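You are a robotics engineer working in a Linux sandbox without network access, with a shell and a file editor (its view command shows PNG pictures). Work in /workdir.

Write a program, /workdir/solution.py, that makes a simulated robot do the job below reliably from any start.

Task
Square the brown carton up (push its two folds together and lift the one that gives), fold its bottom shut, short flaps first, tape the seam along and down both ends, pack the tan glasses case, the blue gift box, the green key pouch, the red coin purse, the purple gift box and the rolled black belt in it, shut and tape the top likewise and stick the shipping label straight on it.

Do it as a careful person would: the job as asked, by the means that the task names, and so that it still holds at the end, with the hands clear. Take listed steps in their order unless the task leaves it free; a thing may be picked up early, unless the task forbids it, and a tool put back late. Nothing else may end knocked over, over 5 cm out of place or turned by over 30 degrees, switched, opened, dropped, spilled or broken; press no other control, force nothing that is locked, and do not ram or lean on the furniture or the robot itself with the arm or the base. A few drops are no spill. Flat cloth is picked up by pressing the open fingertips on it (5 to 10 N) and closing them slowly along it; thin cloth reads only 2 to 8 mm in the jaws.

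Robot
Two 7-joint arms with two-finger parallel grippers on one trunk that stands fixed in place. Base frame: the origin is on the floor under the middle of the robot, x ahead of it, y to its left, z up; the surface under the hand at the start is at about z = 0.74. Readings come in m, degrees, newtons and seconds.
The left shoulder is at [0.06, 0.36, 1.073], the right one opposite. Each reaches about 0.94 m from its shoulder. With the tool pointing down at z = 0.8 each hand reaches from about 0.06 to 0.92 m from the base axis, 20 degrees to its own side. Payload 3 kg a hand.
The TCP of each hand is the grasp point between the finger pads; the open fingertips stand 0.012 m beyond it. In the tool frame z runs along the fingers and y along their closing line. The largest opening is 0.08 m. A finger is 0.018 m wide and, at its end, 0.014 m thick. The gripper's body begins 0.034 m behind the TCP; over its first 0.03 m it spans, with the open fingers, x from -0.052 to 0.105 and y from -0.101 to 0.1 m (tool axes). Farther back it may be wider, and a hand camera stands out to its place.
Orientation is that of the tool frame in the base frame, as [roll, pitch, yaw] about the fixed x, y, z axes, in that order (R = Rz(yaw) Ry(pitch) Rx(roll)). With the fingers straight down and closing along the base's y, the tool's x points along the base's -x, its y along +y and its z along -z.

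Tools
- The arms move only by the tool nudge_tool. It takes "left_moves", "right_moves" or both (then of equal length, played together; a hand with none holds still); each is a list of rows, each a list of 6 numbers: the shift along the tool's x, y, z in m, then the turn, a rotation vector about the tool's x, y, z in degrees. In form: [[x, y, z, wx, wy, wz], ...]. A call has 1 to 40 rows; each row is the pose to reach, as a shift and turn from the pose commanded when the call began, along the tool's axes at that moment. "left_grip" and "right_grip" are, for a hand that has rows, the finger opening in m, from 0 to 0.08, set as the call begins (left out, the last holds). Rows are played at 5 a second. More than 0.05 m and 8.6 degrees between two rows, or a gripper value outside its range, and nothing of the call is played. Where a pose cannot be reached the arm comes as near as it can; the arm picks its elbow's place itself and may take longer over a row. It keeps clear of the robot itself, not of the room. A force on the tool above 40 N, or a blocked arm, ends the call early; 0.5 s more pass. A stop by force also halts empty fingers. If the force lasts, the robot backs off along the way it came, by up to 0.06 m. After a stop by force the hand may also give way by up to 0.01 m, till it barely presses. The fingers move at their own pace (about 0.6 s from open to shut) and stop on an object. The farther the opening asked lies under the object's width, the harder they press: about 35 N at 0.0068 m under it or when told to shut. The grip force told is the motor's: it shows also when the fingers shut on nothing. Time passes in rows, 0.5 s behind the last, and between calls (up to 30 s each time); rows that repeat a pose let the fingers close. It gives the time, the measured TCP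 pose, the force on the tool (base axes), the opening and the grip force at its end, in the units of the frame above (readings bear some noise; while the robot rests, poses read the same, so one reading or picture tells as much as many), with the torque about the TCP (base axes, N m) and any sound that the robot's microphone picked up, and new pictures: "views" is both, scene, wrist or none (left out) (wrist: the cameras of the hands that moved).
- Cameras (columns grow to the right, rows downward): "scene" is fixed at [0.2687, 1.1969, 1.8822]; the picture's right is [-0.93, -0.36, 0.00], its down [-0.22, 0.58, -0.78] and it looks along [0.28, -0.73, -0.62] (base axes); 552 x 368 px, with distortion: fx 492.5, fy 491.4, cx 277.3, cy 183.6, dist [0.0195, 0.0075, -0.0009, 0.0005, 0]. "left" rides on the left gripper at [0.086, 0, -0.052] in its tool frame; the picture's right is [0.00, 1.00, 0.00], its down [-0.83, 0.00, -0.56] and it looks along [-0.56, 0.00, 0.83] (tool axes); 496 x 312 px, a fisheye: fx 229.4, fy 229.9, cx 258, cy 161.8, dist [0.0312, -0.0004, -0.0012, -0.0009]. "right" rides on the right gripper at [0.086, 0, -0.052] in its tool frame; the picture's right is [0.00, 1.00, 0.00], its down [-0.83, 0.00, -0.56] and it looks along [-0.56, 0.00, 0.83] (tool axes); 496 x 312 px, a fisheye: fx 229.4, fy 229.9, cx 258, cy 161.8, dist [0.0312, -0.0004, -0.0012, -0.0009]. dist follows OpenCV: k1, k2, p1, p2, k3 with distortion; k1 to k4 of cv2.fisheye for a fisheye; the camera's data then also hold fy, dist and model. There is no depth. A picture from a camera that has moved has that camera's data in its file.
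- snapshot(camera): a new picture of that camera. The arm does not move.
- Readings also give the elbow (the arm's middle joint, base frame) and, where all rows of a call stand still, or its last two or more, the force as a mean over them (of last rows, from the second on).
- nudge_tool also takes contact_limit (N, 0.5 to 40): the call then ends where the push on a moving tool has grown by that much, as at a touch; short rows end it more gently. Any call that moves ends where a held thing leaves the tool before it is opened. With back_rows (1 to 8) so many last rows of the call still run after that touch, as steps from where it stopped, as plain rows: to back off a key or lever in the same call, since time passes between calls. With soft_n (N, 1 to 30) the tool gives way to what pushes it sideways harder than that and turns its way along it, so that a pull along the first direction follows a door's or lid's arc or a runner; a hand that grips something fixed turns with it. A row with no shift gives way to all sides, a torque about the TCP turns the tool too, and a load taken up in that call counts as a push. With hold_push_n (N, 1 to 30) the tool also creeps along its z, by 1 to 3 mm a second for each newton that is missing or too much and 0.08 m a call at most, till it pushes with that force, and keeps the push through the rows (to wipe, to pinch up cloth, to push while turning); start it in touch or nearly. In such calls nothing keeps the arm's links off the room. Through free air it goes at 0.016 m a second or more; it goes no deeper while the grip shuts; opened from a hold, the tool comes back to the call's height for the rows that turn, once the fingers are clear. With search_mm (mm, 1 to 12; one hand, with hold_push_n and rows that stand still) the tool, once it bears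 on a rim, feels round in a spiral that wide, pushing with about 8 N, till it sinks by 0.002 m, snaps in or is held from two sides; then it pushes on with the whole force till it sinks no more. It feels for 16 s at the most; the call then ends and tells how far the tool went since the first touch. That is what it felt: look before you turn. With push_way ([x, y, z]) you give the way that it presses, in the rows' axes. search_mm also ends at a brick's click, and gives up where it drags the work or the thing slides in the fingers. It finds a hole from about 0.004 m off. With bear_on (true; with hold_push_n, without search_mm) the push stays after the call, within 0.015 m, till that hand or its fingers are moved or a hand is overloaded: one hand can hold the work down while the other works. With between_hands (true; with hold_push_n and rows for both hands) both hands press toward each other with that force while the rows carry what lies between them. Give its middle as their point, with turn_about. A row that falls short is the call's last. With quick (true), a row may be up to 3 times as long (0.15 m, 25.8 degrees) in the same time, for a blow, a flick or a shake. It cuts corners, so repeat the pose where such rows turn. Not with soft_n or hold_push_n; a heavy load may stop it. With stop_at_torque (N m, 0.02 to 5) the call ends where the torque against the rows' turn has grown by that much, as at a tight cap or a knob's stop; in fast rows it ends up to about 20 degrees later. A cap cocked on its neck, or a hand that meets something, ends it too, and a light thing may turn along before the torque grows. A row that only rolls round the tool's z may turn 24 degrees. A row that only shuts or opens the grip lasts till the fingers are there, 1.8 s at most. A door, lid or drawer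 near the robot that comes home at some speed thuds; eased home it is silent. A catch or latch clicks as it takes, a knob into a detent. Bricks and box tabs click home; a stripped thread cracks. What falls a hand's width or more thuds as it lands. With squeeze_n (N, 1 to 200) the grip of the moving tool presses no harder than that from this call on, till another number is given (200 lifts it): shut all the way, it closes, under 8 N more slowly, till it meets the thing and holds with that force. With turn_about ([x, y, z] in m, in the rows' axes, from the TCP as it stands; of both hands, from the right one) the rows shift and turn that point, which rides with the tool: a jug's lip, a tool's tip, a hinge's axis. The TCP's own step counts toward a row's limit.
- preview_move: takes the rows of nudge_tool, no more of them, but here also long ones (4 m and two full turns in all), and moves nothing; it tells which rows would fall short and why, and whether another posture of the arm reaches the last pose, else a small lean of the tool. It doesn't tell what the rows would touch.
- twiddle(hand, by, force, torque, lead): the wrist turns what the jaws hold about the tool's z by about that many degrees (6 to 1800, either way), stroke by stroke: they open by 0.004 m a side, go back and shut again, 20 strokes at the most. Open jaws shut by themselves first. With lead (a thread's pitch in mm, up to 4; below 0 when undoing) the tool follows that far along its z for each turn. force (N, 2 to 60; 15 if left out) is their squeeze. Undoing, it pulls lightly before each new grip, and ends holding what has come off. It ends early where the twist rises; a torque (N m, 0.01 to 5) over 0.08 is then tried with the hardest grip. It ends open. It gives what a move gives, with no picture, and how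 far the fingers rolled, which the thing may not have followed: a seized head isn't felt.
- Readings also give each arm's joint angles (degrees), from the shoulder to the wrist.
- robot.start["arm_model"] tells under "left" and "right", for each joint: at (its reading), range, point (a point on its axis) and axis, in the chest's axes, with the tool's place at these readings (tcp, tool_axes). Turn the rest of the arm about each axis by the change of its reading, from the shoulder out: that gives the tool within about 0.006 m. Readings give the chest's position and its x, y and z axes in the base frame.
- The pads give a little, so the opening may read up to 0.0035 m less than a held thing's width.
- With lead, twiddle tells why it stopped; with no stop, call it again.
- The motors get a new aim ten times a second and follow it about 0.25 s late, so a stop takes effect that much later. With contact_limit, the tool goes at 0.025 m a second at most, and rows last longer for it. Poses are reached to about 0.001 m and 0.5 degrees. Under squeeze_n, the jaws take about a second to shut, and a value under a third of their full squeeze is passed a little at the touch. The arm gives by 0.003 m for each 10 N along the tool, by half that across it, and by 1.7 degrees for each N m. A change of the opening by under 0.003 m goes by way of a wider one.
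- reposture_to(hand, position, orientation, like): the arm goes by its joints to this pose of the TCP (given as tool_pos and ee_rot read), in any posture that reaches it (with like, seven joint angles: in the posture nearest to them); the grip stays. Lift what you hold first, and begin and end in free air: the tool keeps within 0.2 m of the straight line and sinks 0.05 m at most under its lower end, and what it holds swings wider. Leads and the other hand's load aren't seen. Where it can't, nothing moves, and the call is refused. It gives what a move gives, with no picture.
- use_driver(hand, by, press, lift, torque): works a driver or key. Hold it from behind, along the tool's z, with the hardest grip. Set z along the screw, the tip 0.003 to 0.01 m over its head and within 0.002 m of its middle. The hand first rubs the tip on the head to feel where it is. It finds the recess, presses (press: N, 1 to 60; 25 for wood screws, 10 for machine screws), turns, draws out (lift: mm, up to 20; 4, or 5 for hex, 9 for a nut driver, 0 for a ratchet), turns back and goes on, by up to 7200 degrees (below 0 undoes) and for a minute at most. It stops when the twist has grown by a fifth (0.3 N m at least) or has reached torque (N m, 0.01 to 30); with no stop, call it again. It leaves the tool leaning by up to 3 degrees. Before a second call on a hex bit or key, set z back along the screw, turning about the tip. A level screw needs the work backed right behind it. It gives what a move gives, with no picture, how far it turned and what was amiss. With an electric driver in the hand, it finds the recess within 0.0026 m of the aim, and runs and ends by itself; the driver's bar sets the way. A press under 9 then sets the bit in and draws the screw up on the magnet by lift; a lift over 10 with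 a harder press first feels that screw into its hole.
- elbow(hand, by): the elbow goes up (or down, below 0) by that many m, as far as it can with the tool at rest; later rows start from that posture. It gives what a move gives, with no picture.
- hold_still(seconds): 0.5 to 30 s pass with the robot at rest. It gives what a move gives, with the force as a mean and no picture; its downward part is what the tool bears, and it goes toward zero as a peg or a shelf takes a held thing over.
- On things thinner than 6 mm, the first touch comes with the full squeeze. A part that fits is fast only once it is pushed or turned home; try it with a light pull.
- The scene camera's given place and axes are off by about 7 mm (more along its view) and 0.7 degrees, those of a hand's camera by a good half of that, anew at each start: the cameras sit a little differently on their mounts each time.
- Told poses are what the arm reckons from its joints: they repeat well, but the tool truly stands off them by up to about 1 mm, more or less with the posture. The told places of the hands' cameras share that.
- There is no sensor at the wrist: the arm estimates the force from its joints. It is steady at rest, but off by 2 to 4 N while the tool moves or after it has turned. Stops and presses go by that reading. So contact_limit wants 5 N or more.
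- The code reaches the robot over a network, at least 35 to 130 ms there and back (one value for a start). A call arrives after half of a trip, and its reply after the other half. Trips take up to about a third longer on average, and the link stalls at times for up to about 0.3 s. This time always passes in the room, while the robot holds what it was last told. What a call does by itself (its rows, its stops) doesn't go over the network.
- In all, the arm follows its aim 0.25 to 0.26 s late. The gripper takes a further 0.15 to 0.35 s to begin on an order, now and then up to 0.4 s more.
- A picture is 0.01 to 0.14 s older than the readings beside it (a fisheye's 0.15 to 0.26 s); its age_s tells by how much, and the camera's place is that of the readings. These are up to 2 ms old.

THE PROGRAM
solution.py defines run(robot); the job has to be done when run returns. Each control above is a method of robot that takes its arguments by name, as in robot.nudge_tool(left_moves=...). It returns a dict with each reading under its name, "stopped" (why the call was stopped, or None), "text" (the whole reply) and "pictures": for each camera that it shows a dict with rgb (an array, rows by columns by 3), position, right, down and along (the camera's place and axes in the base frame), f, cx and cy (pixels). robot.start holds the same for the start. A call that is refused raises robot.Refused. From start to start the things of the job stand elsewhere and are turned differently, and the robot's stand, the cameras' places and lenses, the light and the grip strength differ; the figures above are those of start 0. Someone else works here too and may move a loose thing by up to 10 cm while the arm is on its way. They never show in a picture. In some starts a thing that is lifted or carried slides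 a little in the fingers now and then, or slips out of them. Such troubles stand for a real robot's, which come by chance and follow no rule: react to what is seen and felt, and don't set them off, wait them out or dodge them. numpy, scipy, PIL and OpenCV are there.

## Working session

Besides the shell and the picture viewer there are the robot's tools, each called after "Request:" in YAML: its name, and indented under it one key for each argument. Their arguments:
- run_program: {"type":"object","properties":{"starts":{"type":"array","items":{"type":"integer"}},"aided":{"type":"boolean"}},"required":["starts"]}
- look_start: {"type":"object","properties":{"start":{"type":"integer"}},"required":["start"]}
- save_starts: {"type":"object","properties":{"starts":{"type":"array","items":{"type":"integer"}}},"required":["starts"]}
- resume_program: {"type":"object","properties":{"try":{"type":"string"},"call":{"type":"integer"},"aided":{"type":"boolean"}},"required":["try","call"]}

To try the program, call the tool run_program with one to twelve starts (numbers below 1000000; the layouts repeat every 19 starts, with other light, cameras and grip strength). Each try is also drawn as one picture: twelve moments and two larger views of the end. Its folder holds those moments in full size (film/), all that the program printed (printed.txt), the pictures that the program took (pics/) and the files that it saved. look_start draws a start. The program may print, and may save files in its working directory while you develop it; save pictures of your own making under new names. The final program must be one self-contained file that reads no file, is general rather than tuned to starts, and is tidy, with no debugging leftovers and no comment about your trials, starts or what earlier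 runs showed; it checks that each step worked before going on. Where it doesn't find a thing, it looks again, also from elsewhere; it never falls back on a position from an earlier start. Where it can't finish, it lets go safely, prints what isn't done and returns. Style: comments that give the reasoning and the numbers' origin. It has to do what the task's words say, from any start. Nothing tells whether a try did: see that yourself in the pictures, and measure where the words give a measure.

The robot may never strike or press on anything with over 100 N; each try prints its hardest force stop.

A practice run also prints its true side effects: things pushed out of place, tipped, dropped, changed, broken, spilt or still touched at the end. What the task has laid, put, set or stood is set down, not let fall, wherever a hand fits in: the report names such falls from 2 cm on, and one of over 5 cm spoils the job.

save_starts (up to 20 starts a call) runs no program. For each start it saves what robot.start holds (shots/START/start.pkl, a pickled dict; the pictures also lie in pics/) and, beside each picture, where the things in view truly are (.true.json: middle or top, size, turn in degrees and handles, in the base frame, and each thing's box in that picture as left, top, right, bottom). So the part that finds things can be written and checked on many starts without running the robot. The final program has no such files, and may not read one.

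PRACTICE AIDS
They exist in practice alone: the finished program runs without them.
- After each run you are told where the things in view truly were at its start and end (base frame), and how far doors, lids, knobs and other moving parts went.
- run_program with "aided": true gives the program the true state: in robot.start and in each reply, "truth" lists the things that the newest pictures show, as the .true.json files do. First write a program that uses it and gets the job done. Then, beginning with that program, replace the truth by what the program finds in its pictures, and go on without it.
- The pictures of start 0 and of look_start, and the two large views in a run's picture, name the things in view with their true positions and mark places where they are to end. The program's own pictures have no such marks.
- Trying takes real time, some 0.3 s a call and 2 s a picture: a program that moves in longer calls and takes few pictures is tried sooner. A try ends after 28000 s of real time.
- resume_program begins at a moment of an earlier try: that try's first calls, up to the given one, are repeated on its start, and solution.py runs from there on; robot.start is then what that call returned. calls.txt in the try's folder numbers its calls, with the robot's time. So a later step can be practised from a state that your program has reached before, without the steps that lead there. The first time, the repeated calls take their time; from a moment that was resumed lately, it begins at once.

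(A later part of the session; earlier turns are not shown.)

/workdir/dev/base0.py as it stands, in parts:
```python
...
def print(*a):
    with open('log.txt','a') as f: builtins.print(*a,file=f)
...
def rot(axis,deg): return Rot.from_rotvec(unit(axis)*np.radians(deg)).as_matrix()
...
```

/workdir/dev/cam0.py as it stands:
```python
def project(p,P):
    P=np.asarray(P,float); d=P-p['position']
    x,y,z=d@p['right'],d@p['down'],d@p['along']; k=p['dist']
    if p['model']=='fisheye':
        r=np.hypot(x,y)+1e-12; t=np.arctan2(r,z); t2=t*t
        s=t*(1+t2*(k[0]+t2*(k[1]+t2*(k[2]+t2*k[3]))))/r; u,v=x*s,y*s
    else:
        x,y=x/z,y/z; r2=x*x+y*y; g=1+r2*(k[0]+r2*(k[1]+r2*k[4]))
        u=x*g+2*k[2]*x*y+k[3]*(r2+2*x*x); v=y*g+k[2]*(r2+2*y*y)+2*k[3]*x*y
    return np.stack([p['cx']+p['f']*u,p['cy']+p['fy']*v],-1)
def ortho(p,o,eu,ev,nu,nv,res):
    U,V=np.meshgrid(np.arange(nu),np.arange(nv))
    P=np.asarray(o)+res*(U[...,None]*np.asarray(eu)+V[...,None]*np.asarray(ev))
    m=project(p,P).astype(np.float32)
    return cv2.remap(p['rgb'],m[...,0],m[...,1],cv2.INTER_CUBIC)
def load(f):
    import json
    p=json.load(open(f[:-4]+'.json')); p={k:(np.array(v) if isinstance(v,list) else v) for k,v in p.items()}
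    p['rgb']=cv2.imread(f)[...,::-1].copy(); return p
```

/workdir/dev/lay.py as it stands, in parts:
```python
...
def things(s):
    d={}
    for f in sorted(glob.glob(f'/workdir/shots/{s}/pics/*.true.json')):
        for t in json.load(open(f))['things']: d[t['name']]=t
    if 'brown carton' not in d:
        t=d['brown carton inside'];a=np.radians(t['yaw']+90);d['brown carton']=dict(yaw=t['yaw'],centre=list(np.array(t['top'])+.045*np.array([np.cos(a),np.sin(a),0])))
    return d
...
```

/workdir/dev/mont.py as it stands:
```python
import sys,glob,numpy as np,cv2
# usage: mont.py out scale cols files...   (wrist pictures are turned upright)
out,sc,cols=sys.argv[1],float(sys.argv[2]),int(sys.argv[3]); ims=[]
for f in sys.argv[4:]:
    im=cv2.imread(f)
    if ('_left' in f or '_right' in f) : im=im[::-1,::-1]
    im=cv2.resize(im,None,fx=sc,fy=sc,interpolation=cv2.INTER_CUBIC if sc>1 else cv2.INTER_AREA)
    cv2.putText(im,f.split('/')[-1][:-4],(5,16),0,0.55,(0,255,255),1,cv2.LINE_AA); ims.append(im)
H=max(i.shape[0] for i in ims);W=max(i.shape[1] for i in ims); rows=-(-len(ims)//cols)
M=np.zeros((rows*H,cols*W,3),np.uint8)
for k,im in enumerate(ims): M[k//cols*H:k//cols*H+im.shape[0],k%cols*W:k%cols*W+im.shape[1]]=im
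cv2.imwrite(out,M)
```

Request:
run_program:
  starts: [114,118,102,103,101,111]
  aided: true

```text
start 114: the program ran to its end; ended at 11 s after 5 calls; force stops 0; side effects: none; picture: runs/037_start114/film.png
truly, at the start (base frame, m): tan glasses case middle [0.753, 0.232, 0.756], turned 85.0 degrees; brown carton inside top [0.665, 0.004, 0.828], turned -105.0 degrees; blue gift box middle [0.856, -0.623, 0.751], turned 150.0 degrees; green key pouch middle [0.818, -0.505, 0.751], turned -62.0 degrees; red coin purse middle [0.904, -0.104, 0.752], turned -137.0 degrees; purple gift box middle [0.62, -0.58, 0.754], turned 58.0 degrees; rolled black belt middle [0.667, 0.213, 0.755], turned -47.0 degrees; shipping label middle [0.876, 0.267, 0.815], turned -102.0 degrees; brown carton left bottom flap middle [0.63, 0.05, 0.749], turned to 0.0 degrees (shut 90.0, open 0.0); brown carton left wall middle [0.717, 0.027, 0.749], turned to 2.0 degrees (shut 90.0, open 0.0); brown carton front bottom flap middle [0.617, 0.017, 0.742], turned to 0.0 degrees (shut 90.0, open 0.0); brown carton right bottom flap middle [0.568, -0.182, 0.745], turned to -0.0 degrees (shut 90.0, open 0.0); brown carton back bottom flap middle [0.573, -0.147, 0.752], turned to 0.0 degrees (shut 90.0, open 0.0); brown carton left top flap middle [0.804, 0.004, 0.749], turned to 0.0 degrees (shut 90.0, open 0.0); brown carton back wall middle [0.664, -0.171, 0.752], turned to 178.0 degrees (shut 90.0, open 0.0); label feeder middle [0.901, 0.261, 0.777], turned -102.0 degrees
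truly, at the end (base frame, m): brown carton middle [0.708, -0.007, 0.742], turned -105.0 degrees; tan glasses case middle [0.753, 0.232, 0.756], turned 85.0 degrees; brown carton inside top [0.665, 0.004, 0.828], turned -105.0 degrees; blue gift box middle [0.856, -0.623, 0.751], turned 150.0 degrees; green key pouch middle [0.818, -0.505, 0.751], turned -62.0 degrees; red coin purse middle [0.904, -0.104, 0.752], turned -137.0 degrees; purple gift box middle [0.62, -0.58, 0.754], turned 58.0 degrees; rolled black belt middle [0.667, 0.213, 0.755], turned -47.0 degrees; shipping label middle [0.876, 0.267, 0.815], turned -102.0 degrees; brown carton back wall middle [0.664, -0.171, 0.752], turned to 178.0 degrees (shut 90.0, open 0.0); brown carton back top flap middle [0.755, -0.195, 0.752], turned to 0.0 degrees (shut 90.0, open 0.0); brown carton back bottom flap middle [0.573, -0.147, 0.752], turned to 0.0 degrees (shut 90.0, open 0.0); label feeder middle [0.901, 0.261, 0.777], turned -102.0 degrees; red tape gun middle [0.784, -0.36, 0.769], turned -8.0 degrees; brown carton front top flap middle [0.798, -0.031, 0.742], turned to 0.0 degrees (shut 90.0, open 0.0); brown carton left wall middle [0.717, 0.027, 0.749], turned to 2.0 degrees (shut 90.0, open 0.0)
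truly, parts that move: brown carton left bottom flap turns from 90 (shut) to 0 (open) degrees: 0 at the start, 0 to 0 on the way, 0 at the end; brown carton left wall turns from 90 (shut) to 0 (open) degrees: 2 at the start, 2 to 2 on the way, 2 at the end; brown carton front bottom flap turns from 90 (shut) to 0 (open) degrees: 0 at the start, 0 to 0 on the way, 0 at the end; brown carton right bottom flap turns from 90 (shut) to 0 (open) degrees: -0 at the start, -0 to -0 on the way, -0 at the end; brown carton back bottom flap turns from 90 (shut) to 0 (open) degrees: 0 at the start, 0 to 0 on the way, 0 at the end; brown carton left top flap turns from 90 (shut) to 0 (open) degrees: 0 at the start, 0 to 0 on the way, 0 at the end; brown carton back wall turns from 90 (shut) to 0 (open) degrees: 178 at the start, 178 to 178 on the way, 178 at the end; brown carton back top flap turns from 90 (shut) to 0 (open) degrees: 0 at the start, 0 to 0 on the way, 0 at the end

start 118: the program ran to its end; ended at 9 s after 5 calls; force stops 0; side effects: none; picture: runs/037_start118/film.png
truly, at the start (base frame, m): brown carton middle [0.652, 0.251, 0.742], turned -68.0 degrees; tan glasses case middle [0.719, 0.694, 0.756], turned -99.0 degrees; brown carton inside top [0.61, 0.234, 0.828], turned -68.0 degrees; blue gift box middle [0.772, -0.292, 0.751], turned 25.0 degrees; green key pouch middle [0.603, -0.247, 0.751], turned -114.0 degrees; red coin purse middle [0.626, 0.457, 0.752], turned 143.0 degrees; purple gift box middle [0.926, -0.238, 0.754], turned 44.0 degrees; rolled black belt middle [0.87, 0.68, 0.755], turned 101.0 degrees; shipping label middle [0.839, 0.538, 0.815], turned -97.0 degrees; brown carton back bottom flap middle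 [0.629, 0.058, 0.752], turned to 0.0 degrees (shut 90.0, open 0.0); brown carton back wall middle [0.716, 0.093, 0.752], turned to 178.0 degrees (shut 90.0, open 0.0); red tape gun middle [0.755, -0.088, 0.769], turned -8.0 degrees; brown carton front bottom flap middle [0.565, 0.215, 0.742], turned to 0.0 degrees (shut 90.0, open 0.0); brown carton back top flap middle [0.803, 0.129, 0.752], turned to 0.0 degrees (shut 90.0, open 0.0); brown carton left bottom flap middle [0.555, 0.249, 0.749], turned to 0.0 degrees (shut 90.0, open 0.0); brown carton left wall middle [0.638, 0.283, 0.749], turned to 2.0 degrees (shut 90.0, open 0.0)
truly, at the end (base frame, m): brown carton middle [0.652, 0.251, 0.742], turned -68.0 degrees; tan glasses case middle [0.719, 0.694, 0.756], turned -99.0 degrees; brown carton inside top [0.61, 0.234, 0.828], turned -68.0 degrees; blue gift box middle [0.772, -0.292, 0.751], turned 25.0 degrees; green key pouch middle [0.603, -0.247, 0.751], turned -114.0 degrees; red coin purse middle [0.626, 0.457, 0.752], turned 143.0 degrees; purple gift box middle [0.926, -0.238, 0.754], turned 44.0 degrees; rolled black belt middle [0.87, 0.68, 0.755], turned 101.0 degrees; shipping label middle [0.839, 0.538, 0.815], turned -97.0 degrees; brown carton left top flap middle [0.721, 0.317, 0.749], turned to 0.0 degrees (shut 90.0, open 0.0); brown carton left wall middle [0.638, 0.283, 0.749], turned to 2.0 degrees (shut 90.0, open 0.0); red tape gun middle [0.755, -0.088, 0.769], turned -8.0 degrees; brown carton front top flap middle [0.738, 0.286, 0.742], turned to 0.0 degrees (shut 90.0, open 0.0); brown carton left bottom flap middle [0.555, 0.249, 0.749], turned to 0.0 degrees (shut 90.0, open 0.0); brown carton front bottom flap middle [0.565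, 0.215, 0.742], turned to 0.0 degrees (shut 90.0, open 0.0); brown carton back top flap middle [0.803, 0.129, 0.752], turned to 0.0 degrees (shut 90.0, open 0.0)
truly, parts that move: brown carton back bottom flap turns from 90 (shut) to 0 (open) degrees: 0 at the start, 0 to 0 on the way, 0 at the end; brown carton back wall turns from 90 (shut) to 0 (open) degrees: 178 at the start, 178 to 178 on the way, 178 at the end; brown carton front bottom flap turns from 90 (shut) to 0 (open) degrees: 0 at the start, 0 to 0 on the way, 0 at the end; brown carton back top flap turns from 90 (shut) to 0 (open) degrees: 0 at the start, 0 to 0 on the way, 0 at the end; brown carton left bottom flap turns from 90 (shut) to 0 (open) degrees: 0 at the start, 0 to 0 on the way, 0 at the end; brown carton left wall turns from 90 (shut) to 0 (open) degrees: 2 at the start, 2 to 2 on the way, 2 at the end; brown carton left top flap turns from 90 (shut) to 0 (open) degrees: 0 at the start, 0 to 0 on the way, 0 at the end; brown carton front top flap turns from 90 (shut) to 0 (open) degrees: 0 at the start, 0 to 0 on the way, 0 at the end

start 102: the program ran to its end; ended at 8 s after 5 calls; force stops 0; side effects: none; picture: runs/037_start102/film.png
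truly, at the start (base frame, m): brown carton middle [0.648, 0.231, 0.742], turned -72.0 degrees; tan glasses case middle [0.84, 0.696, 0.756], turned -89.0 degrees; brown carton inside top [0.605, 0.217, 0.828], turned -72.0 degrees; blue gift box middle [0.772, -0.286, 0.751], turned -13.0 degrees; green key pouch middle [0.649, -0.262, 0.751], turned -54.0 degrees; red coin purse middle [0.608, 0.428, 0.752], turned -59.0 degrees; purple gift box middle [0.935, -0.232, 0.754], turned -110.0 degrees; rolled black belt middle [0.664, 0.572, 0.755], turned -11.0 degrees; shipping label middle [0.873, 0.543, 0.815], turned -118.0 degrees; brown carton back bottom flap middle [0.61, 0.04, 0.752], turned to 0.0 degrees (shut 90.0, open 0.0); brown carton back wall middle [0.699, 0.069, 0.752], turned to 178.0 degrees (shut 90.0, open 0.0); brown carton left bottom flap middle [0.552, 0.237, 0.749], turned to 0.0 degrees (shut 90.0, open 0.0); brown carton front bottom flap middle [0.558, 0.202, 0.742], turned to 0.0 degrees (shut 90.0, open 0.0); brown carton left wall middle [0.637, 0.264, 0.749], turned to 2.0 degrees (shut 90.0, open 0.0); red tape gun middle [0.768, -0.097, 0.769], turned 2.0 degrees; brown carton back top flap middle [0.789, 0.097, 0.752], turned to 0.0 degrees (shut 90.0, open 0.0)
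truly, at the end (base frame, m): brown carton middle [0.648, 0.231, 0.742], turned -72.0 degrees; tan glasses case middle [0.84, 0.696, 0.756], turned -89.0 degrees; brown carton inside top [0.605, 0.217, 0.828], turned -72.0 degrees; blue gift box middle [0.772, -0.286, 0.751], turned -13.0 degrees; green key pouch middle [0.649, -0.262, 0.751], turned -54.0 degrees; red coin purse middle [0.608, 0.428, 0.752], turned -59.0 degrees; purple gift box middle [0.935, -0.232, 0.754], turned -110.0 degrees; rolled black belt middle [0.664, 0.572, 0.755], turned -11.0 degrees; shipping label middle [0.873, 0.543, 0.815], turned -118.0 degrees; brown carton left top flap middle [0.723, 0.291, 0.749], turned to 0.0 degrees (shut 90.0, open 0.0); brown carton left wall middle [0.637, 0.264, 0.749], turned to 2.0 degrees (shut 90.0, open 0.0); brown carton front top flap middle [0.737, 0.259, 0.742], turned to 0.0 degrees (shut 90.0, open 0.0); red tape gun middle [0.768, -0.097, 0.769], turned 2.0 degrees; brown carton left bottom flap middle [0.552, 0.237, 0.749], turned to 0.0 degrees (shut 90.0, open 0.0); brown carton front bottom flap middle [0.558, 0.202, 0.742], turned to 0.0 degrees (shut 90.0, open 0.0); brown carton back top flap middle [0.789, 0.097, 0.752], turned to 0.0 degrees (shut 90.0, open 0.0)
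truly, parts that move: brown carton back bottom flap turns from 90 (shut) to 0 (open) degrees: 0 at the start, 0 to 0 on the way, 0 at the end; brown carton back wall turns from 90 (shut) to 0 (open) degrees: 178 at the start, 178 to 178 on the way, 178 at the end; brown carton left bottom flap turns from 90 (shut) to 0 (open) degrees: 0 at the start, 0 to 0 on the way, 0 at the end; brown carton front bottom flap turns from 90 (shut) to 0 (open) degrees: 0 at the start, 0 to 0 on the way, 0 at the end; brown carton left wall turns from 90 (shut) to 0 (open) degrees: 2 at the start, 2 to 2 on the way, 2 at the end; brown carton back top flap turns from 90 (shut) to 0 (open) degrees: 0 at the start, 0 to 0 on the way, 0 at the end; brown carton left top flap turns from 90 (shut) to 0 (open) degrees: 0 at the start, 0 to 0 on the way, 0 at the end; brown carton right bottom flap turns from 90 (shut) to 0 (open) degrees: -0 at the start, -0 to -0 on the way, -0 at the end

start 103: the program ran to its end; ended at 7 s after 5 calls; force stops 0; side effects: none; picture: runs/037_start103/film.png
truly, at the start (base frame, m): tan glasses case middle [0.864, 0.568, 0.756], turned 180.0 degrees; brown carton inside top [0.632, 0.219, 0.828], turned -91.0 degrees; blue gift box middle [0.898, -0.347, 0.751], turned 151.0 degrees; green key pouch middle [0.652, -0.319, 0.751], turned -13.0 degrees; red coin purse middle [0.904, 0.237, 0.752], turned 41.0 degrees; purple gift box middle [0.755, -0.448, 0.754], turned 15.0 degrees; rolled black belt middle [0.666, 0.415, 0.755], turned 123.0 degrees; shipping label middle [0.787, 0.442, 0.815], turned -91.0 degrees; brown carton back bottom flap middle [0.58, 0.05, 0.752], turned to 0.0 degrees (shut 90.0, open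 0.0); brown carton left bottom flap middle [0.587, 0.255, 0.749], turned to 0.0 degrees (shut 90.0, open 0.0); brown carton back wall middle [0.673, 0.049, 0.752], turned to 178.0 degrees (shut 90.0, open 0.0); brown carton front bottom flap middle [0.582, 0.22, 0.742], turned to 0.0 degrees (shut 90.0, open 0.0); brown carton left wall middle [0.677, 0.254, 0.749], turned to 2.0 degrees (shut 90.0, open 0.0); red tape gun middle [0.798, -0.173, 0.769], turned 5.0 degrees; brown carton back top flap middle [0.767, 0.047, 0.752], turned to 0.0 degrees (shut 90.0, open 0.0); brown carton left top flap middle [0.767, 0.252, 0.749], turned to 0.0 degrees (shut 90.0, open 0.0)
truly, at the end (base frame, m): tan glasses case middle [0.864, 0.568, 0.756], turned 180.0 degrees; brown carton inside top [0.632, 0.219, 0.828], turned -91.0 degrees; blue gift box middle [0.898, -0.347, 0.751], turned 151.0 degrees; green key pouch middle [0.652, -0.319, 0.751], turned -13.0 degrees; red coin purse middle [0.904, 0.237, 0.752], turned 41.0 degrees; purple gift box middle [0.755, -0.448, 0.754], turned 15.0 degrees; rolled black belt middle [0.666, 0.415, 0.755], turned 123.0 degrees; shipping label middle [0.787, 0.442, 0.815], turned -91.0 degrees; brown carton left wall middle [0.677, 0.254, 0.749], turned to 2.0 degrees (shut 90.0, open 0.0); red tape gun middle [0.798, -0.173, 0.769], turned 5.0 degrees; brown carton left top flap middle [0.767, 0.252, 0.749], turned to 0.0 degrees (shut 90.0, open 0.0); brown carton front top flap middle [0.77, 0.217, 0.742], turned to 0.0 degrees (shut 90.0, open 0.0); brown carton left bottom flap middle [0.587, 0.255, 0.749], turned to 0.0 degrees (shut 90.0, open 0.0); brown carton front bottom flap middle [0.582, 0.22, 0.742], turned to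 0.0 degrees (shut 90.0, open 0.0); label feeder middle [0.813, 0.442, 0.777], turned -91.0 degrees; brown carton back wall middle [0.673, 0.049, 0.752], turned to 178.0 degrees (shut 90.0, open 0.0)
truly, parts that move: brown carton back bottom flap turns from 90 (shut) to 0 (open) degrees: 0 at the start, 0 to 0 on the way, 0 at the end; brown carton left bottom flap turns from 90 (shut) to 0 (open) degrees: 0 at the start, 0 to 0 on the way, 0 at the end; brown carton back wall turns from 90 (shut) to 0 (open) degrees: 178 at the start, 178 to 178 on the way, 178 at the end; brown carton front bottom flap turns from 90 (shut) to 0 (open) degrees: 0 at the start, 0 to 0 on the way, 0 at the end; brown carton left wall turns from 90 (shut) to 0 (open) degrees: 2 at the start, 2 to 2 on the way, 2 at the end; brown carton back top flap turns from 90 (shut) to 0 (open) degrees: 0 at the start, 0 to 0 on the way, 0 at the end; brown carton left top flap turns from 90 (shut) to 0 (open) degrees: 0 at the start, 0 to 0 on the way, 0 at the end; brown carton right bottom flap turns from 90 (shut) to 0 (open) degrees: -0 at the start, -0 to -0 on the way, -0 at the end

start 101: the program ran to its end; ended at 8 s after 5 calls; force stops 0; side effects: none; picture: runs/037_start101/film.png
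truly, at the start (base frame, m): tan glasses case middle [0.776, 0.438, 0.756], turned -165.0 degrees; brown carton inside top [0.641, 0.072, 0.829], turned -84.0 degrees; blue gift box middle [0.78, -0.519, 0.751], turned -72.0 degrees; green key pouch middle [0.922, -0.529, 0.751], turned -146.0 degrees; red coin purse middle [0.74, 0.288, 0.752], turned 73.0 degrees; purple gift box middle [0.613, -0.515, 0.754], turned 82.0 degrees; rolled black belt middle [0.65, 0.301, 0.755], turned 53.0 degrees; shipping label middle [0.847, 0.284, 0.815], turned -89.0 degrees; brown carton left bottom flap middle [0.593, 0.103, 0.749], turned to 0.0 degrees (shut 90.0, open 0.0); brown carton left wall middle [0.682, 0.112, 0.749], turned to 2.0 degrees (shut 90.0, open 0.0); brown carton front bottom flap middle [0.592, 0.067, 0.742], turned to 0.0 degrees (shut 90.0, open 0.0); brown carton left top flap middle [0.772, 0.12, 0.749], turned to 0.0 degrees (shut 90.0, open 0.0); brown carton back bottom flap middle [0.609, -0.102, 0.752], turned to 0.0 degrees (shut 90.0, open 0.0); brown carton front top flap middle [0.779, 0.086, 0.742], turned to 0.0 degrees (shut 90.0, open 0.0); red tape gun middle [0.722, -0.28, 0.769], turned 15.0 degrees; brown carton back wall middle [0.702, -0.092, 0.752], turned to 178.0 degrees (shut 90.0, open 0.0)
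truly, at the end (base frame, m): brown carton middle [0.686, 0.077, 0.742], turned -84.0 degrees; tan glasses case middle [0.776, 0.438, 0.756], turned -165.0 degrees; brown carton inside top [0.641, 0.072, 0.829], turned -84.0 degrees; blue gift box middle [0.78, -0.519, 0.751], turned -72.0 degrees; green key pouch middle [0.922, -0.529, 0.751], turned -146.0 degrees; red coin purse middle [0.74, 0.288, 0.752], turned 73.0 degrees; purple gift box middle [0.613, -0.515, 0.754], turned 82.0 degrees; rolled black belt middle [0.65, 0.301, 0.755], turned 53.0 degrees; shipping label middle [0.847, 0.284, 0.815], turned -89.0 degrees; red tape gun middle [0.722, -0.28, 0.769], turned 15.0 degrees; brown carton back wall middle [0.702, -0.092, 0.752], turned to 178.0 degrees (shut 90.0, open 0.0); label feeder middle [0.873, 0.284, 0.777], turned -89.0 degrees; brown carton back bottom flap middle [0.609, -0.102, 0.752], turned to 0.0 degrees (shut 90.0, open 0.0); brown carton back top flap middle [0.796, -0.083, 0.752], turned to 0.0 degrees (shut 90.0, open 0.0); brown carton left wall middle [0.682, 0.112, 0.749], turned to 2.0 degrees (shut 90.0, open 0.0); brown carton left top flap middle [0.772, 0.12, 0.749], turned to 0.0 degrees (shut 90.0, open 0.0)
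truly, parts that move: brown carton left bottom flap turns from 90 (shut) to 0 (open) degrees: 0 at the start, 0 to 0 on the way, 0 at the end; brown carton left wall turns from 90 (shut) to 0 (open) degrees: 2 at the start, 2 to 2 on the way, 2 at the end; brown carton front bottom flap turns from 90 (shut) to 0 (open) degrees: 0 at the start, 0 to 0 on the way, 0 at the end; brown carton left top flap turns from 90 (shut) to 0 (open) degrees: 0 at the start, 0 to 0 on the way, 0 at the end; brown carton back bottom flap turns from 90 (shut) to 0 (open) degrees: 0 at the start, 0 to 0 on the way, 0 at the end; brown carton front top flap turns from 90 (shut) to 0 (open) degrees: 0 at the start, 0 to 0 on the way, 0 at the end; brown carton back wall turns from 90 (shut) to 0 (open) degrees: 178 at the start, 178 to 178 on the way, 178 at the end; brown carton back top flap turns from 90 (shut) to 0 (open) degrees: 0 at the start, 0 to 0 on the way, 0 at the end

start 111: the program ran to its end; ended at 8 s after 5 calls; force stops 0; side effects: none; picture: runs/037_start111/film.png
truly, at the start (base frame, m): brown carton middle [0.669, 0.104, 0.742], turned -92.0 degrees; tan glasses case middle [0.71, 0.363, 0.756], turned -109.0 degrees; brown carton inside top [0.624, 0.106, 0.828], turned -92.0 degrees; blue gift box middle [0.634, -0.452, 0.751], turned 81.0 degrees; green key pouch middle [0.746, -0.416, 0.751], turned -7.0 degrees; red coin purse middle [0.595, 0.32, 0.752], turned -87.0 degrees; purple gift box middle [0.917, -0.451, 0.754], turned -139.0 degrees; rolled black belt middle [0.601, 0.54, 0.755], turned -67.0 degrees; shipping label middle [0.83, 0.424, 0.815], turned -101.0 degrees; brown carton back bottom flap middle [0.57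, -0.063, 0.752], turned to 0.0 degrees (shut 90.0, open 0.0); brown carton back wall middle [0.664, -0.065, 0.752], turned to 178.0 degrees (shut 90.0, open 0.0); red tape gun middle [0.777, -0.269, 0.769], turned 7.0 degrees; brown carton back top flap middle [0.758, -0.068, 0.752], turned to 0.0 degrees (shut 90.0, open 0.0); brown carton left bottom flap middle [0.58, 0.142, 0.749], turned to 0.0 degrees (shut 90.0, open 0.0); brown carton left wall middle [0.67, 0.139, 0.749], turned to 2.0 degrees (shut 90.0, open 0.0); brown carton front bottom flap middle [0.575, 0.107, 0.742], turned to 0.0 degrees (shut 90.0, open 0.0)
truly, at the end (base frame, m): brown carton middle [0.669, 0.104, 0.742], turned -92.0 degrees; tan glasses case middle [0.71, 0.363, 0.756], turned -109.0 degrees; brown carton inside top [0.624, 0.106, 0.828], turned -92.0 degrees; blue gift box middle [0.634, -0.452, 0.751], turned 81.0 degrees; green key pouch middle [0.746, -0.416, 0.751], turned -7.0 degrees; red coin purse middle [0.595, 0.32, 0.752], turned -87.0 degrees; purple gift box middle [0.917, -0.451, 0.754], turned -139.0 degrees; rolled black belt middle [0.601, 0.54, 0.755], turned -67.0 degrees; shipping label middle [0.83, 0.424, 0.815], turned -101.0 degrees; red tape gun middle [0.777, -0.269, 0.769], turned 7.0 degrees; brown carton back wall middle [0.664, -0.065, 0.752], turned to 178.0 degrees (shut 90.0, open 0.0); brown carton left wall middle [0.67, 0.139, 0.749], turned to 2.0 degrees (shut 90.0, open 0.0); brown carton back top flap middle [0.758, -0.068, 0.752], turned to 0.0 degrees (shut 90.0, open 0.0); brown carton left top flap middle [0.76, 0.137, 0.749], turned to 0.0 degrees (shut 90.0, open 0.0); label feeder middle [0.855, 0.419, 0.777], turned -101.0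 degrees; brown carton left bottom flap middle [0.58, 0.142, 0.749], turned to 0.0 degrees (shut 90.0, open 0.0)
truly, parts that move: brown carton back bottom flap turns from 90 (shut) to 0 (open) degrees: 0 at the start, 0 to 0 on the way, 0 at the end; brown carton back wall turns from 90 (shut) to 0 (open) degrees: 178 at the start, 178 to 178 on the way, 178 at the end; brown carton back top flap turns from 90 (shut) to 0 (open) degrees: 0 at the start, 0 to 0 on the way, 0 at the end; brown carton left bottom flap turns from 90 (shut) to 0 (open) degrees: 0 at the start, 0 to 0 on the way, 0 at the end; brown carton left wall turns from 90 (shut) to 0 (open) degrees: 2 at the start, 2 to 2 on the way, 2 at the end; brown carton front bottom flap turns from 90 (shut) to 0 (open) degrees: 0 at the start, 0 to 0 on the way, 0 at the end; brown carton left top flap turns from 90 (shut) to 0 (open) degrees: 0 at the start, 0 to 0 on the way, 0 at the end; brown carton front top flap turns from 90 (shut) to 0 (open) degrees: 0 at the start, 0 to 0 on the way, 0 at the end
```

```bash
cd /workdir && ls runs | tail -6; ls runs/036*/pics; cat runs/036*/pics/001_left.json; python3 dev/mont.py v/a.png 0.75 4 runs/036*/pics/*.png runs/037*/pics/*.png
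```

```text
037_start101
037_start102
037_start103
037_start111
037_start114
037_start118
ls: cannot access 'runs/036*/pics': No such file or directory
cat: 'runs/036*/pics/001_left.json': No such file or directory
[ WARN:0@0.015] global loadsave.cpp:275 findDecoder imread_('runs/036*/pics/*.png'): can't open/read file: check file path/integrity
Traceback (most recent call last):
  File "/workdir/dev/mont.py", line 7, in <module>
    im=cv2.resize(im,None,fx=sc,fy=sc,interpolation=cv2.INTER_CUBIC if sc>1 else cv2.INTER_AREA)
cv2.error: OpenCV(4.12.0) /io/opencv/modules/imgproc/src/resize.cpp:4208: error: (-215:Assertion failed) !ssize.empty() in function 'resize'
```

View /workdir/v/a.png

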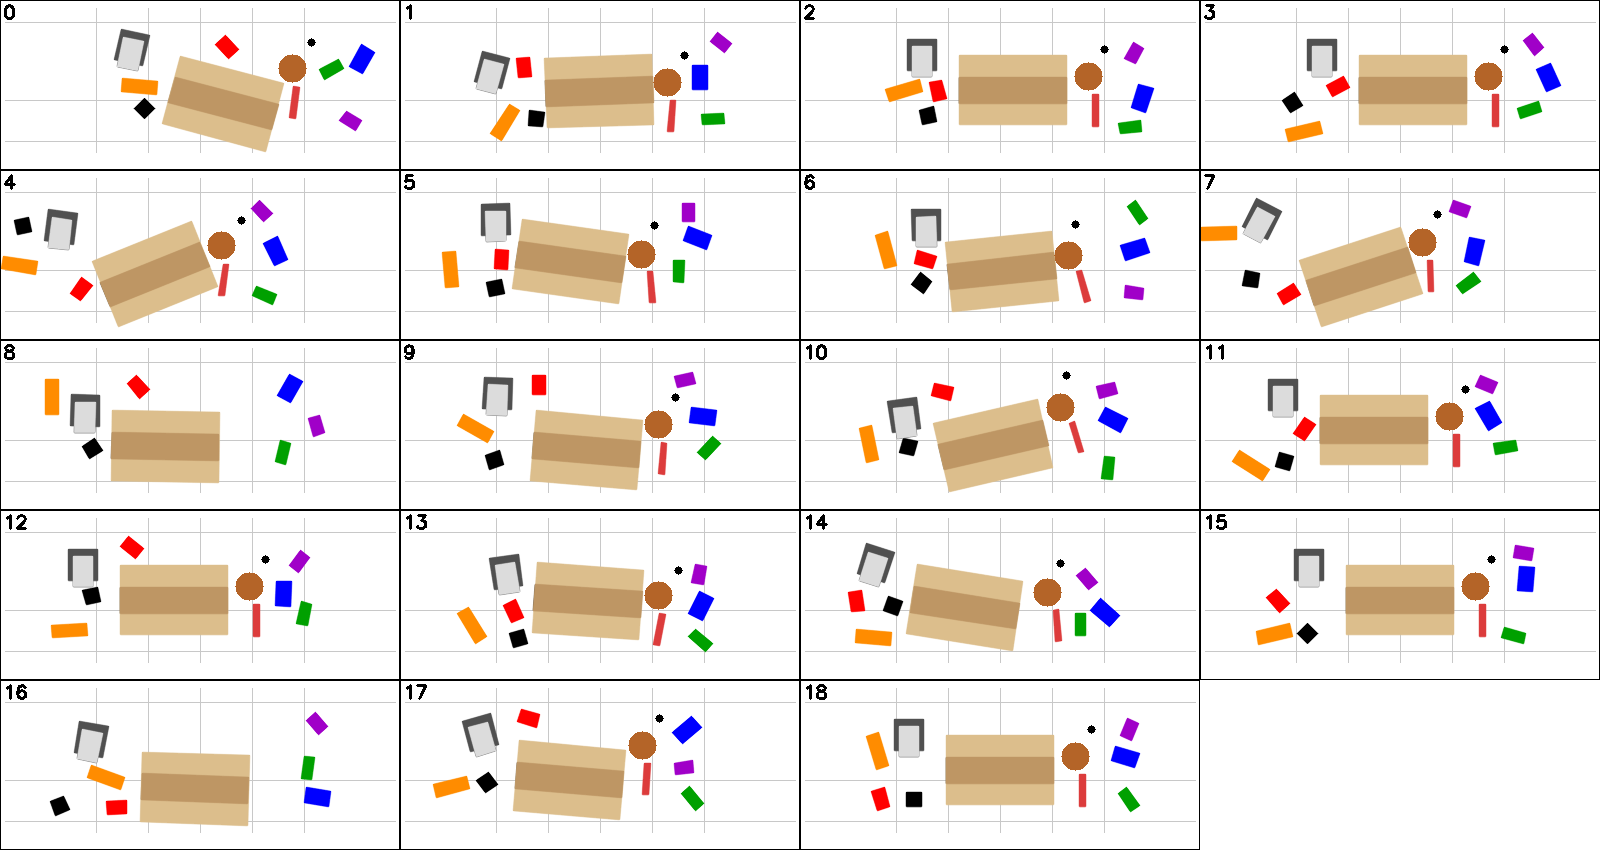

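```bash
cd /workdir && ls runs/037_start114/pics; cat runs/037_start114/pics/*1_left.json | tr -d ' \n'; echo; cat runs/037_start114/log.txt; python3 dev/mont.py v/a.png 0.75 4 $(ls runs/037_start114/pics/*.png runs/037_start118/pics/*.png | grep -v 000_)
```

```text
000_left.json
000_left.png
000_right.json
000_right.png
000_scene.json
000_scene.png
001_left.json
001_left.png
001_right.json
001_right.png
002_left.json
002_left.png
003_right.json
003_right.png
004_left.json
004_left.png
004_right.json
004_right.png
006_left.json
006_left.png
006_right.json
006_right.png
{"position":[0.4934,0.4807,1.1327],"right":[-0.001,1.0,-0.0001],"down":[0.8275,0.0009,0.5614],"along":[0.5614,0.0006,-0.8275],"f":229.4,"cx":258.0,"cy":161.8,"fy":229.9,"dist":[0.0312,-0.0004,-0.0012,-0.0009],"model":"fisheye","age_s":0.176}
clock: 10.7
left_tool_pos: [0.6999, 0.2699, 1.0801]
left_ee_rot: [-179.8, -0.1, 90.0]
left_wrist_force: [0.1, -0.6, 3.7]
left_torque: [-0.32, 0.12, -0.22]
left_grip_width: 0.0801
left_grasp_force: 0.0
left_joint angles: [-0.4, 17.2, 9.6, 94.4, -3.2, 68.8, -80.0]
left_elbow: [0.231, 0.3471, 1.351]
right_tool_pos: [0.7003, -0.2003, 1.08]
right_ee_rot: [180.0, 0.1, -90.0]
right_wrist_force: [-3.6, -1.3, -3.1]
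right_torque: [-0.14, -0.59, 0.31]
right_grip_width: 0.0801
right_grasp_force: 0.2
right_joint angles: [3.1, 19.9, 12.8, 90.9, -4.5, 69.7, -73.3]
right_elbow: [0.242, -0.3321, 1.343]
left joints allow a turn about the tool's z of: [130.0, -200.0]
right joints allow a turn about the tool's z of: [200.0, -140.0]
chest position: [-0.0, 0.0001, 1.0729]
chest axes: [[1.0, 0.0, 0.0], [0.0, 1.0, -0.0001], [0.0, 0.0001, 1.0]]
```

View /workdir/v/a.png

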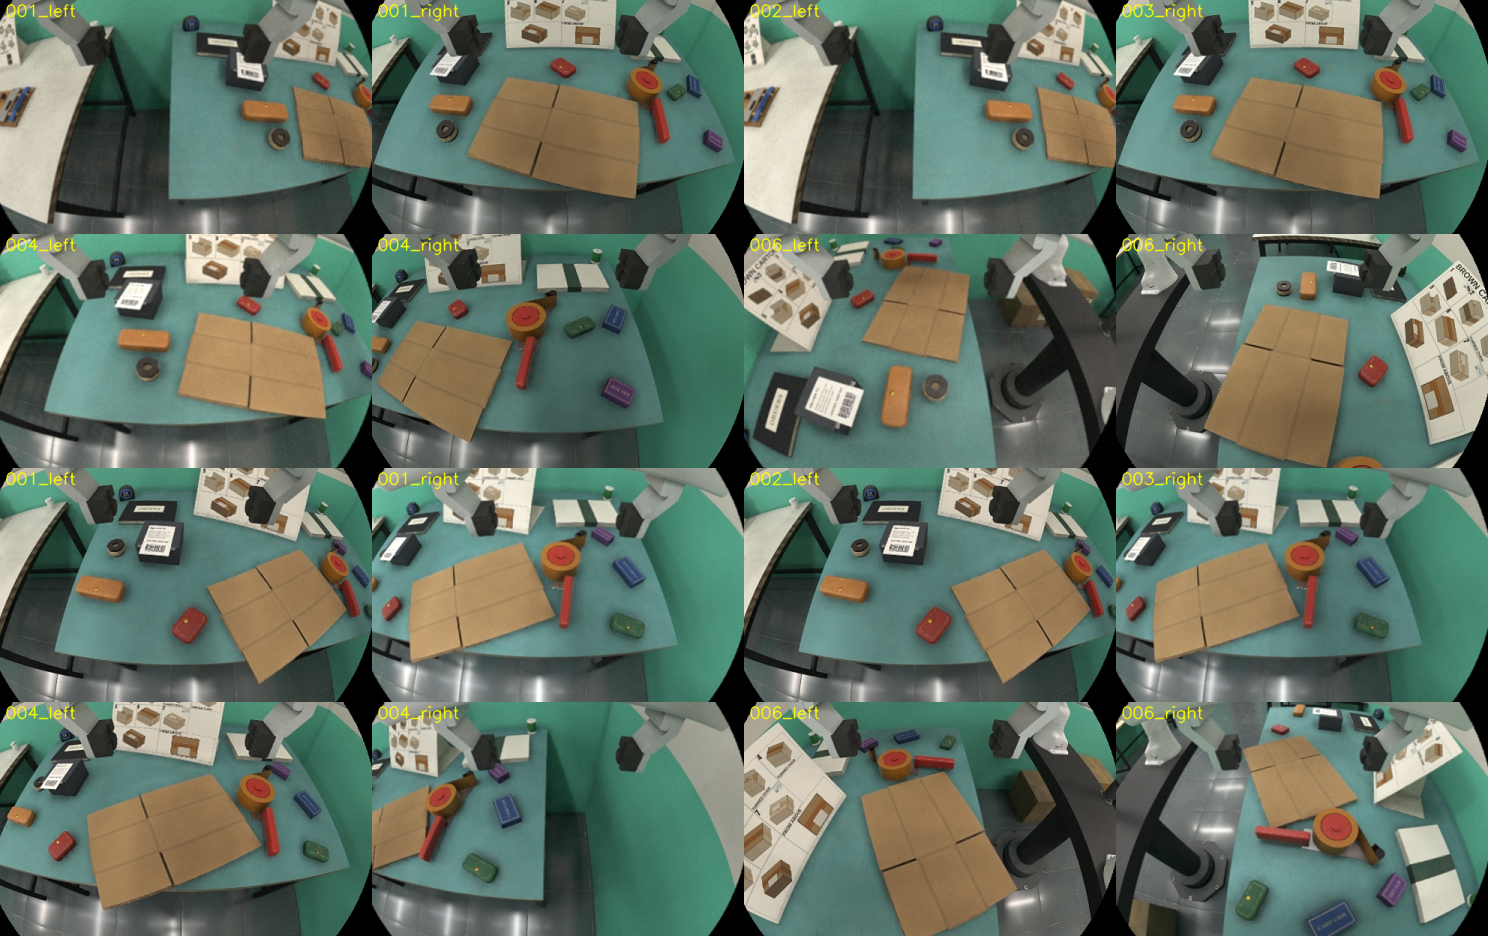

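```bash
cd /workdir && cat > dev/colours.py <<'EOF'
import sys; sys.path.insert(0,'dev')
exec(open('dev/base0.py').read()); print=builtins.print
exec(open('dev/cam0.py').read())
from lay import things
import glob,re
import matplotlib
EOF
python3 -c "import matplotlib" ; cat > dev/colours.py <<'EOF'
import sys; sys.path.insert(0,'dev')
exec(open('dev/base0.py').read()); print=builtins.print
exec(open('dev/cam0.py').read())
from lay import things
import glob,re
fs=[(int(f.split('/')[1]),f) for f in glob.glob('shots/*/pics/000_[lr]*.png')]+[(int(re.search('start(\d+)',f)[1]),f) for f in glob.glob('runs/037*/pics/00[146]_[lr]*.png')]
S={}
def samp(p,c,l,w,yaw,z):
    g=np.stack(np.meshgrid(np.linspace(-.5,.5,9)*l,np.linspace(-.5,.5,7)*w,[0]),-1).reshape(-1,3)@rot(Z,yaw).T+[c[0],c[1],z]
    uv=project(p,g).round().astype(int)
    if (uv<5).any() or (uv[:,0]>490).any() or (uv[:,1]>225).any() or np.hypot(*(g[0]-p['position'])[:2])>0.45: return None
    return p['rgb'][uv[:,1],uv[:,0]].astype(float)
def ft(c): 
    l=np.log(c+8); return np.stack([l[...,0]-l[...,1],l[...,2]-l[...,1],l.mean(-1)],-1)
for s,f in fs:
    p=load(f); d=things(s%19); p['rgb']=cv2.GaussianBlur(p['rgb'],(0,0),0.8)
    o=ortho(p,[0.56,-0.38,0.74],Y,X,85,30,0.01).reshape(-1,3).astype(float); F=ft(o); k=(F[:,0]<-0.15)&(F[:,1]>-0.2)&(o[:,1]>40)
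    t=np.median(F[k],0); S.setdefault('table abs',[]).append(t[None]); S.setdefault('table',[]).append(F[k]-t)
    for n in ['tan glasses case','red coin purse','rolled black belt','blue gift box','green key pouch','purple gift box','shipping label','brown carton','red tape gun']:
        if n not in d: continue
        q=d[n]; c=np.array(q['centre'])
        if 'gun' in n:
            o=c+rot(Z,q['yaw'])@[-.055,-.017,0]
            L=[('handle',samp(p,o+rot(Z,q['yaw'])@[-.04,0,0],.08,.006,q['yaw'],.785)),('hub',samp(p,o+rot(Z,q['yaw'])@[.089,.026,0],.03,.03,0,.796)),('roll',samp(p,o+rot(Z,q['yaw'])@[.089,.026+.047,0],.02,.002,q['yaw'],.793))]
        elif 'carton' in n: L=[(n,samp(p,c,.2,.2,q['yaw'],.752))]
        else: L=[(n,samp(p,c,q['size'][0]*.65,q['size'][1]*.55,q['yaw'],q['foot_top_z'][1]))]
        for n,a in L:
            if a is not None: S.setdefault(n,[]).append(ft(a)-t)
im=np.full((700,900,3),255,np.uint8); cols=[(0,0,0),(160,160,0),(0,140,255),(0,0,255),(60,60,60),(255,0,0),(0,160,0),(200,0,160),(200,200,200),(100,150,190),(100,100,255),(200,100,255),(0,80,160)]
names=['table abs','table','tan glasses case','red coin purse','rolled black belt','blue gift box','green key pouch','purple gift box','shipping label','brown carton','handle','hub','roll']
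for n,c in zip(names,cols):
    v=S[n]; m=np.array([np.median(a,0) for a in v]); A=np.vstack(v)
    print('%-18s n=%3d'%(n,len(v)),'med',np.median(m,0).round(2),'p5',np.percentile(m,3,0).round(2),'p95',np.percentile(m,97,0).round(2),'pix sd',(1.48*np.median(abs(A-np.median(A,0)),0)).round(2))
    if n!='table abs':
        for a in A[np.random.permutation(len(A))[:1500]]: cv2.circle(im,(int(200+a[0]*380),int(330-a[1]*300)),1,c,-1)
cv2.imwrite('v/a.png',im)
EOF
python3 dev/colours.py 2>&1 | grep -v Warn
```

```text
  fs=[(int(f.split('/')[1]),f) for f in glob.glob('shots/*/pics/000_[lr]*.png')]+[(int(re.search('start(\d+)',f)[1]),f) for f in glob.glob('runs/037*/pics/00[146]_[lr]*.png')]
table abs          n=104 med [-0.33 -0.05  4.77] p5 [-0.38 -0.11  4.61] p95 [-0.27 -0.01  5.  ] pix sd [0.03 0.03 0.12]
table              n=104 med [0. 0. 0.] p5 [0. 0. 0.] p95 [0. 0. 0.] pix sd [0.03 0.01 0.13]
tan glasses case   n= 39 med [ 0.7  -0.48  0.04] p5 [ 0.67 -0.51 -0.09] p95 [ 0.73 -0.42  0.15] pix sd [0.02 0.03 0.08]
red coin purse     n= 33 med [ 1.11 -0.09 -0.29] p5 [ 1.04 -0.1  -0.39] p95 [ 1.17 -0.06 -0.21] pix sd [0.07 0.03 0.07]
rolled black belt  n= 50 med [ 0.4  -0.04 -0.59] p5 [ 0.37 -0.06 -0.7 ] p95 [ 0.42 -0.02 -0.39] pix sd [0.03 0.03 0.14]
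blue gift box      n= 28 med [ 0.05  0.38 -0.38] p5 [-0.01  0.33 -0.53] p95 [ 0.09  0.43 -0.31] pix sd [0.08 0.09 0.09]
green key pouch    n= 47 med [-0.02 -0.24 -0.41] p5 [-0.05 -0.25 -0.52] p95 [ 0.01 -0.24 -0.31] pix sd [0.04 0.02 0.08]
purple gift box    n= 12 med [ 0.6   0.42 -0.22] p5 [ 0.56  0.34 -0.46] p95 [ 0.63  0.47 -0.11] pix sd [0.04 0.11 0.13]
shipping label     n=  5 med [0.33 0.02 0.64] p5 [0.31 0.   0.58] p95 [0.36 0.02 0.67] pix sd [0.03 0.01 0.08]
brown carton       n= 63 med [ 0.54 -0.31  0.14] p5 [ 0.51 -0.32 -0.03] p95 [ 0.56 -0.3   0.21] pix sd [0.01 0.01 0.07]
handle             n= 42 med [ 1.28 -0.1  -0.33] p5 [ 0.95 -0.12 -0.44] p95 [ 1.32 -0.03 -0.1 ] pix sd [0.05 0.02 0.06]
hub                n= 27 med [ 1.29 -0.11 -0.33] p5 [ 1.24 -0.13 -0.48] p95 [ 1.36 -0.09 -0.23] pix sd [0.04 0.02 0.09]
roll               n= 30 med [ 0.71 -0.65 -0.13] p5 [ 0.53 -0.71 -0.37] p95 [ 0.74 -0.31  0.05] pix sd [0.03 0.06 0.09]Traceback (most recent call last):
  File "<string>", line 1, in <module>
    import matplotlib
ModuleNotFoundError: No module named 'matplotlib'
```

View /workdir/v/a.png

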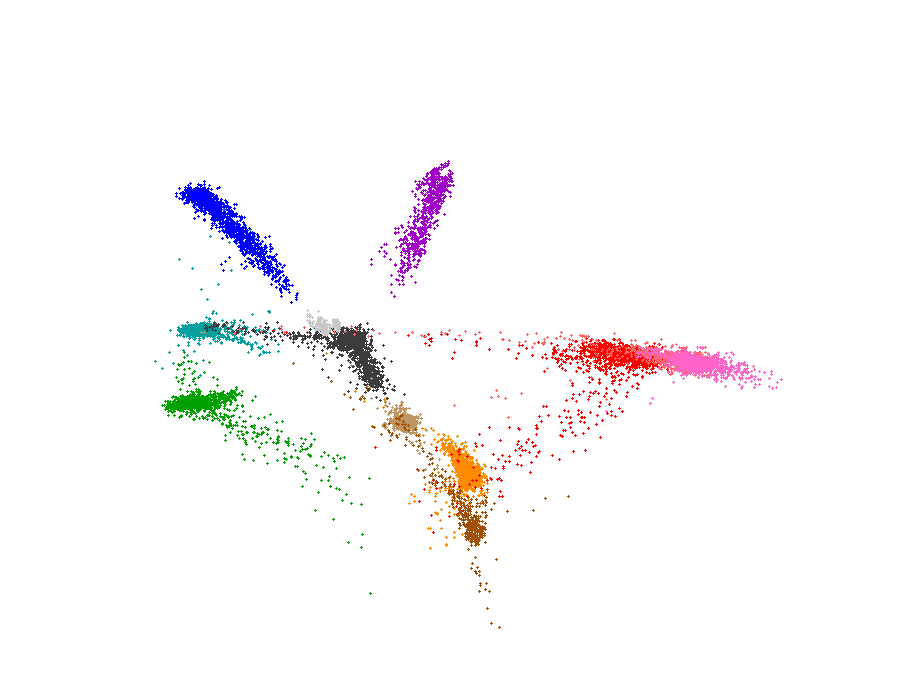

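```bash
cd /workdir && cat > dev/t1.py <<'EOF'
import sys; sys.path.insert(0,'dev')
exec(open('dev/base0.py').read()); print=builtins.print
exec(open('dev/cam0.py').read())
from lay import things
import glob,re
fs=[(int(f.split('/')[1]),f) for f in glob.glob('shots/*/pics/000_[lr]*.png')]
o=[]
for n,r in [('tan glasses case',.085),('red coin purse',.06),('rolled black belt',.06),('blue gift box',.06),('green key pouch',.06),('purple gift box',.06),('shipping label',.1),('red tape gun',.17)]:
    c=[]
    for s,f in fs:
        d=things(s%19)
        if n not in d: continue
        p=load(f); uv=project(p,d[n]['centre'])
        if 100<uv[0]<400 and 60<uv[1]<200: c.append((np.linalg.norm(p['position']-d[n]['centre'])/cv2.Laplacian(cv2.GaussianBlur(p['rgb'],(0,0),.8),cv2.CV_32F).std()**.5,f,s))
    _,f,s=min(c); p=load(f); t=things(s%19)[n]; R=rot(Z,t['yaw']); z=t['foot_top_z'][1] if 'gun' not in n else .785
    im=ortho(p,np.array([*t['centre'][:2],z])+R@[-r,r,0],R[:,0],-R[:,1],380,380,2*r/380)[...,::-1].copy()
    k=190/r; cv2.rectangle(im,(int(190-k*t['size'][0]/2),int(190-k*t['size'][1]/2)),(int(190+k*t['size'][0]/2),int(190+k*t['size'][1]/2)),(0,255,255)); o.append(im)
cv2.imwrite('v/a.png',np.vstack([np.hstack(o[:4]),np.hstack(o[4:])]))
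EOF
python3 dev/t1.py
```

```text
Traceback (most recent call last):
  File "/workdir/dev/t1.py", line 15, in <module>
    _,f,s=min(c); p=load(f); t=things(s%19)[n]; R=rot(Z,t['yaw']); z=t['foot_top_z'][1] if 'gun' not in n else .785
          ~~~^^^
ValueError: min() iterable argument is empty
```

View /workdir/v/a.png

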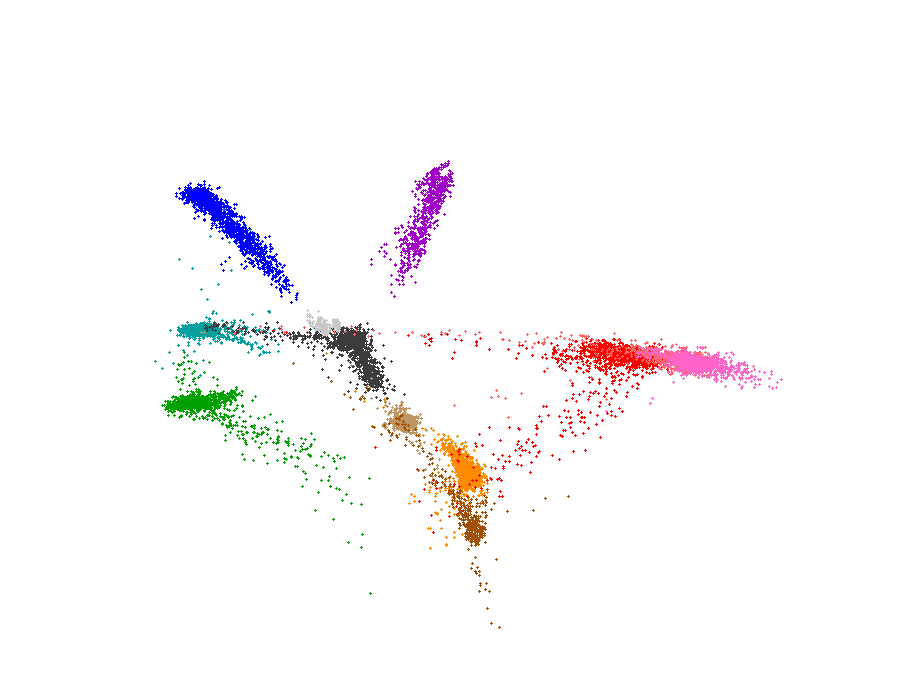

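```bash
cd /workdir && sed -i "s#^o=\[\]#fs+=[(int(re.search(r'start(\\\\d+)',f)[1]),f) for f in glob.glob('runs/037*/pics/00[146]_[lr]*.png')]; o=[]#" dev/t1.py && rm v/a.png && python3 dev/t1.py
```

```text
(no output)
```

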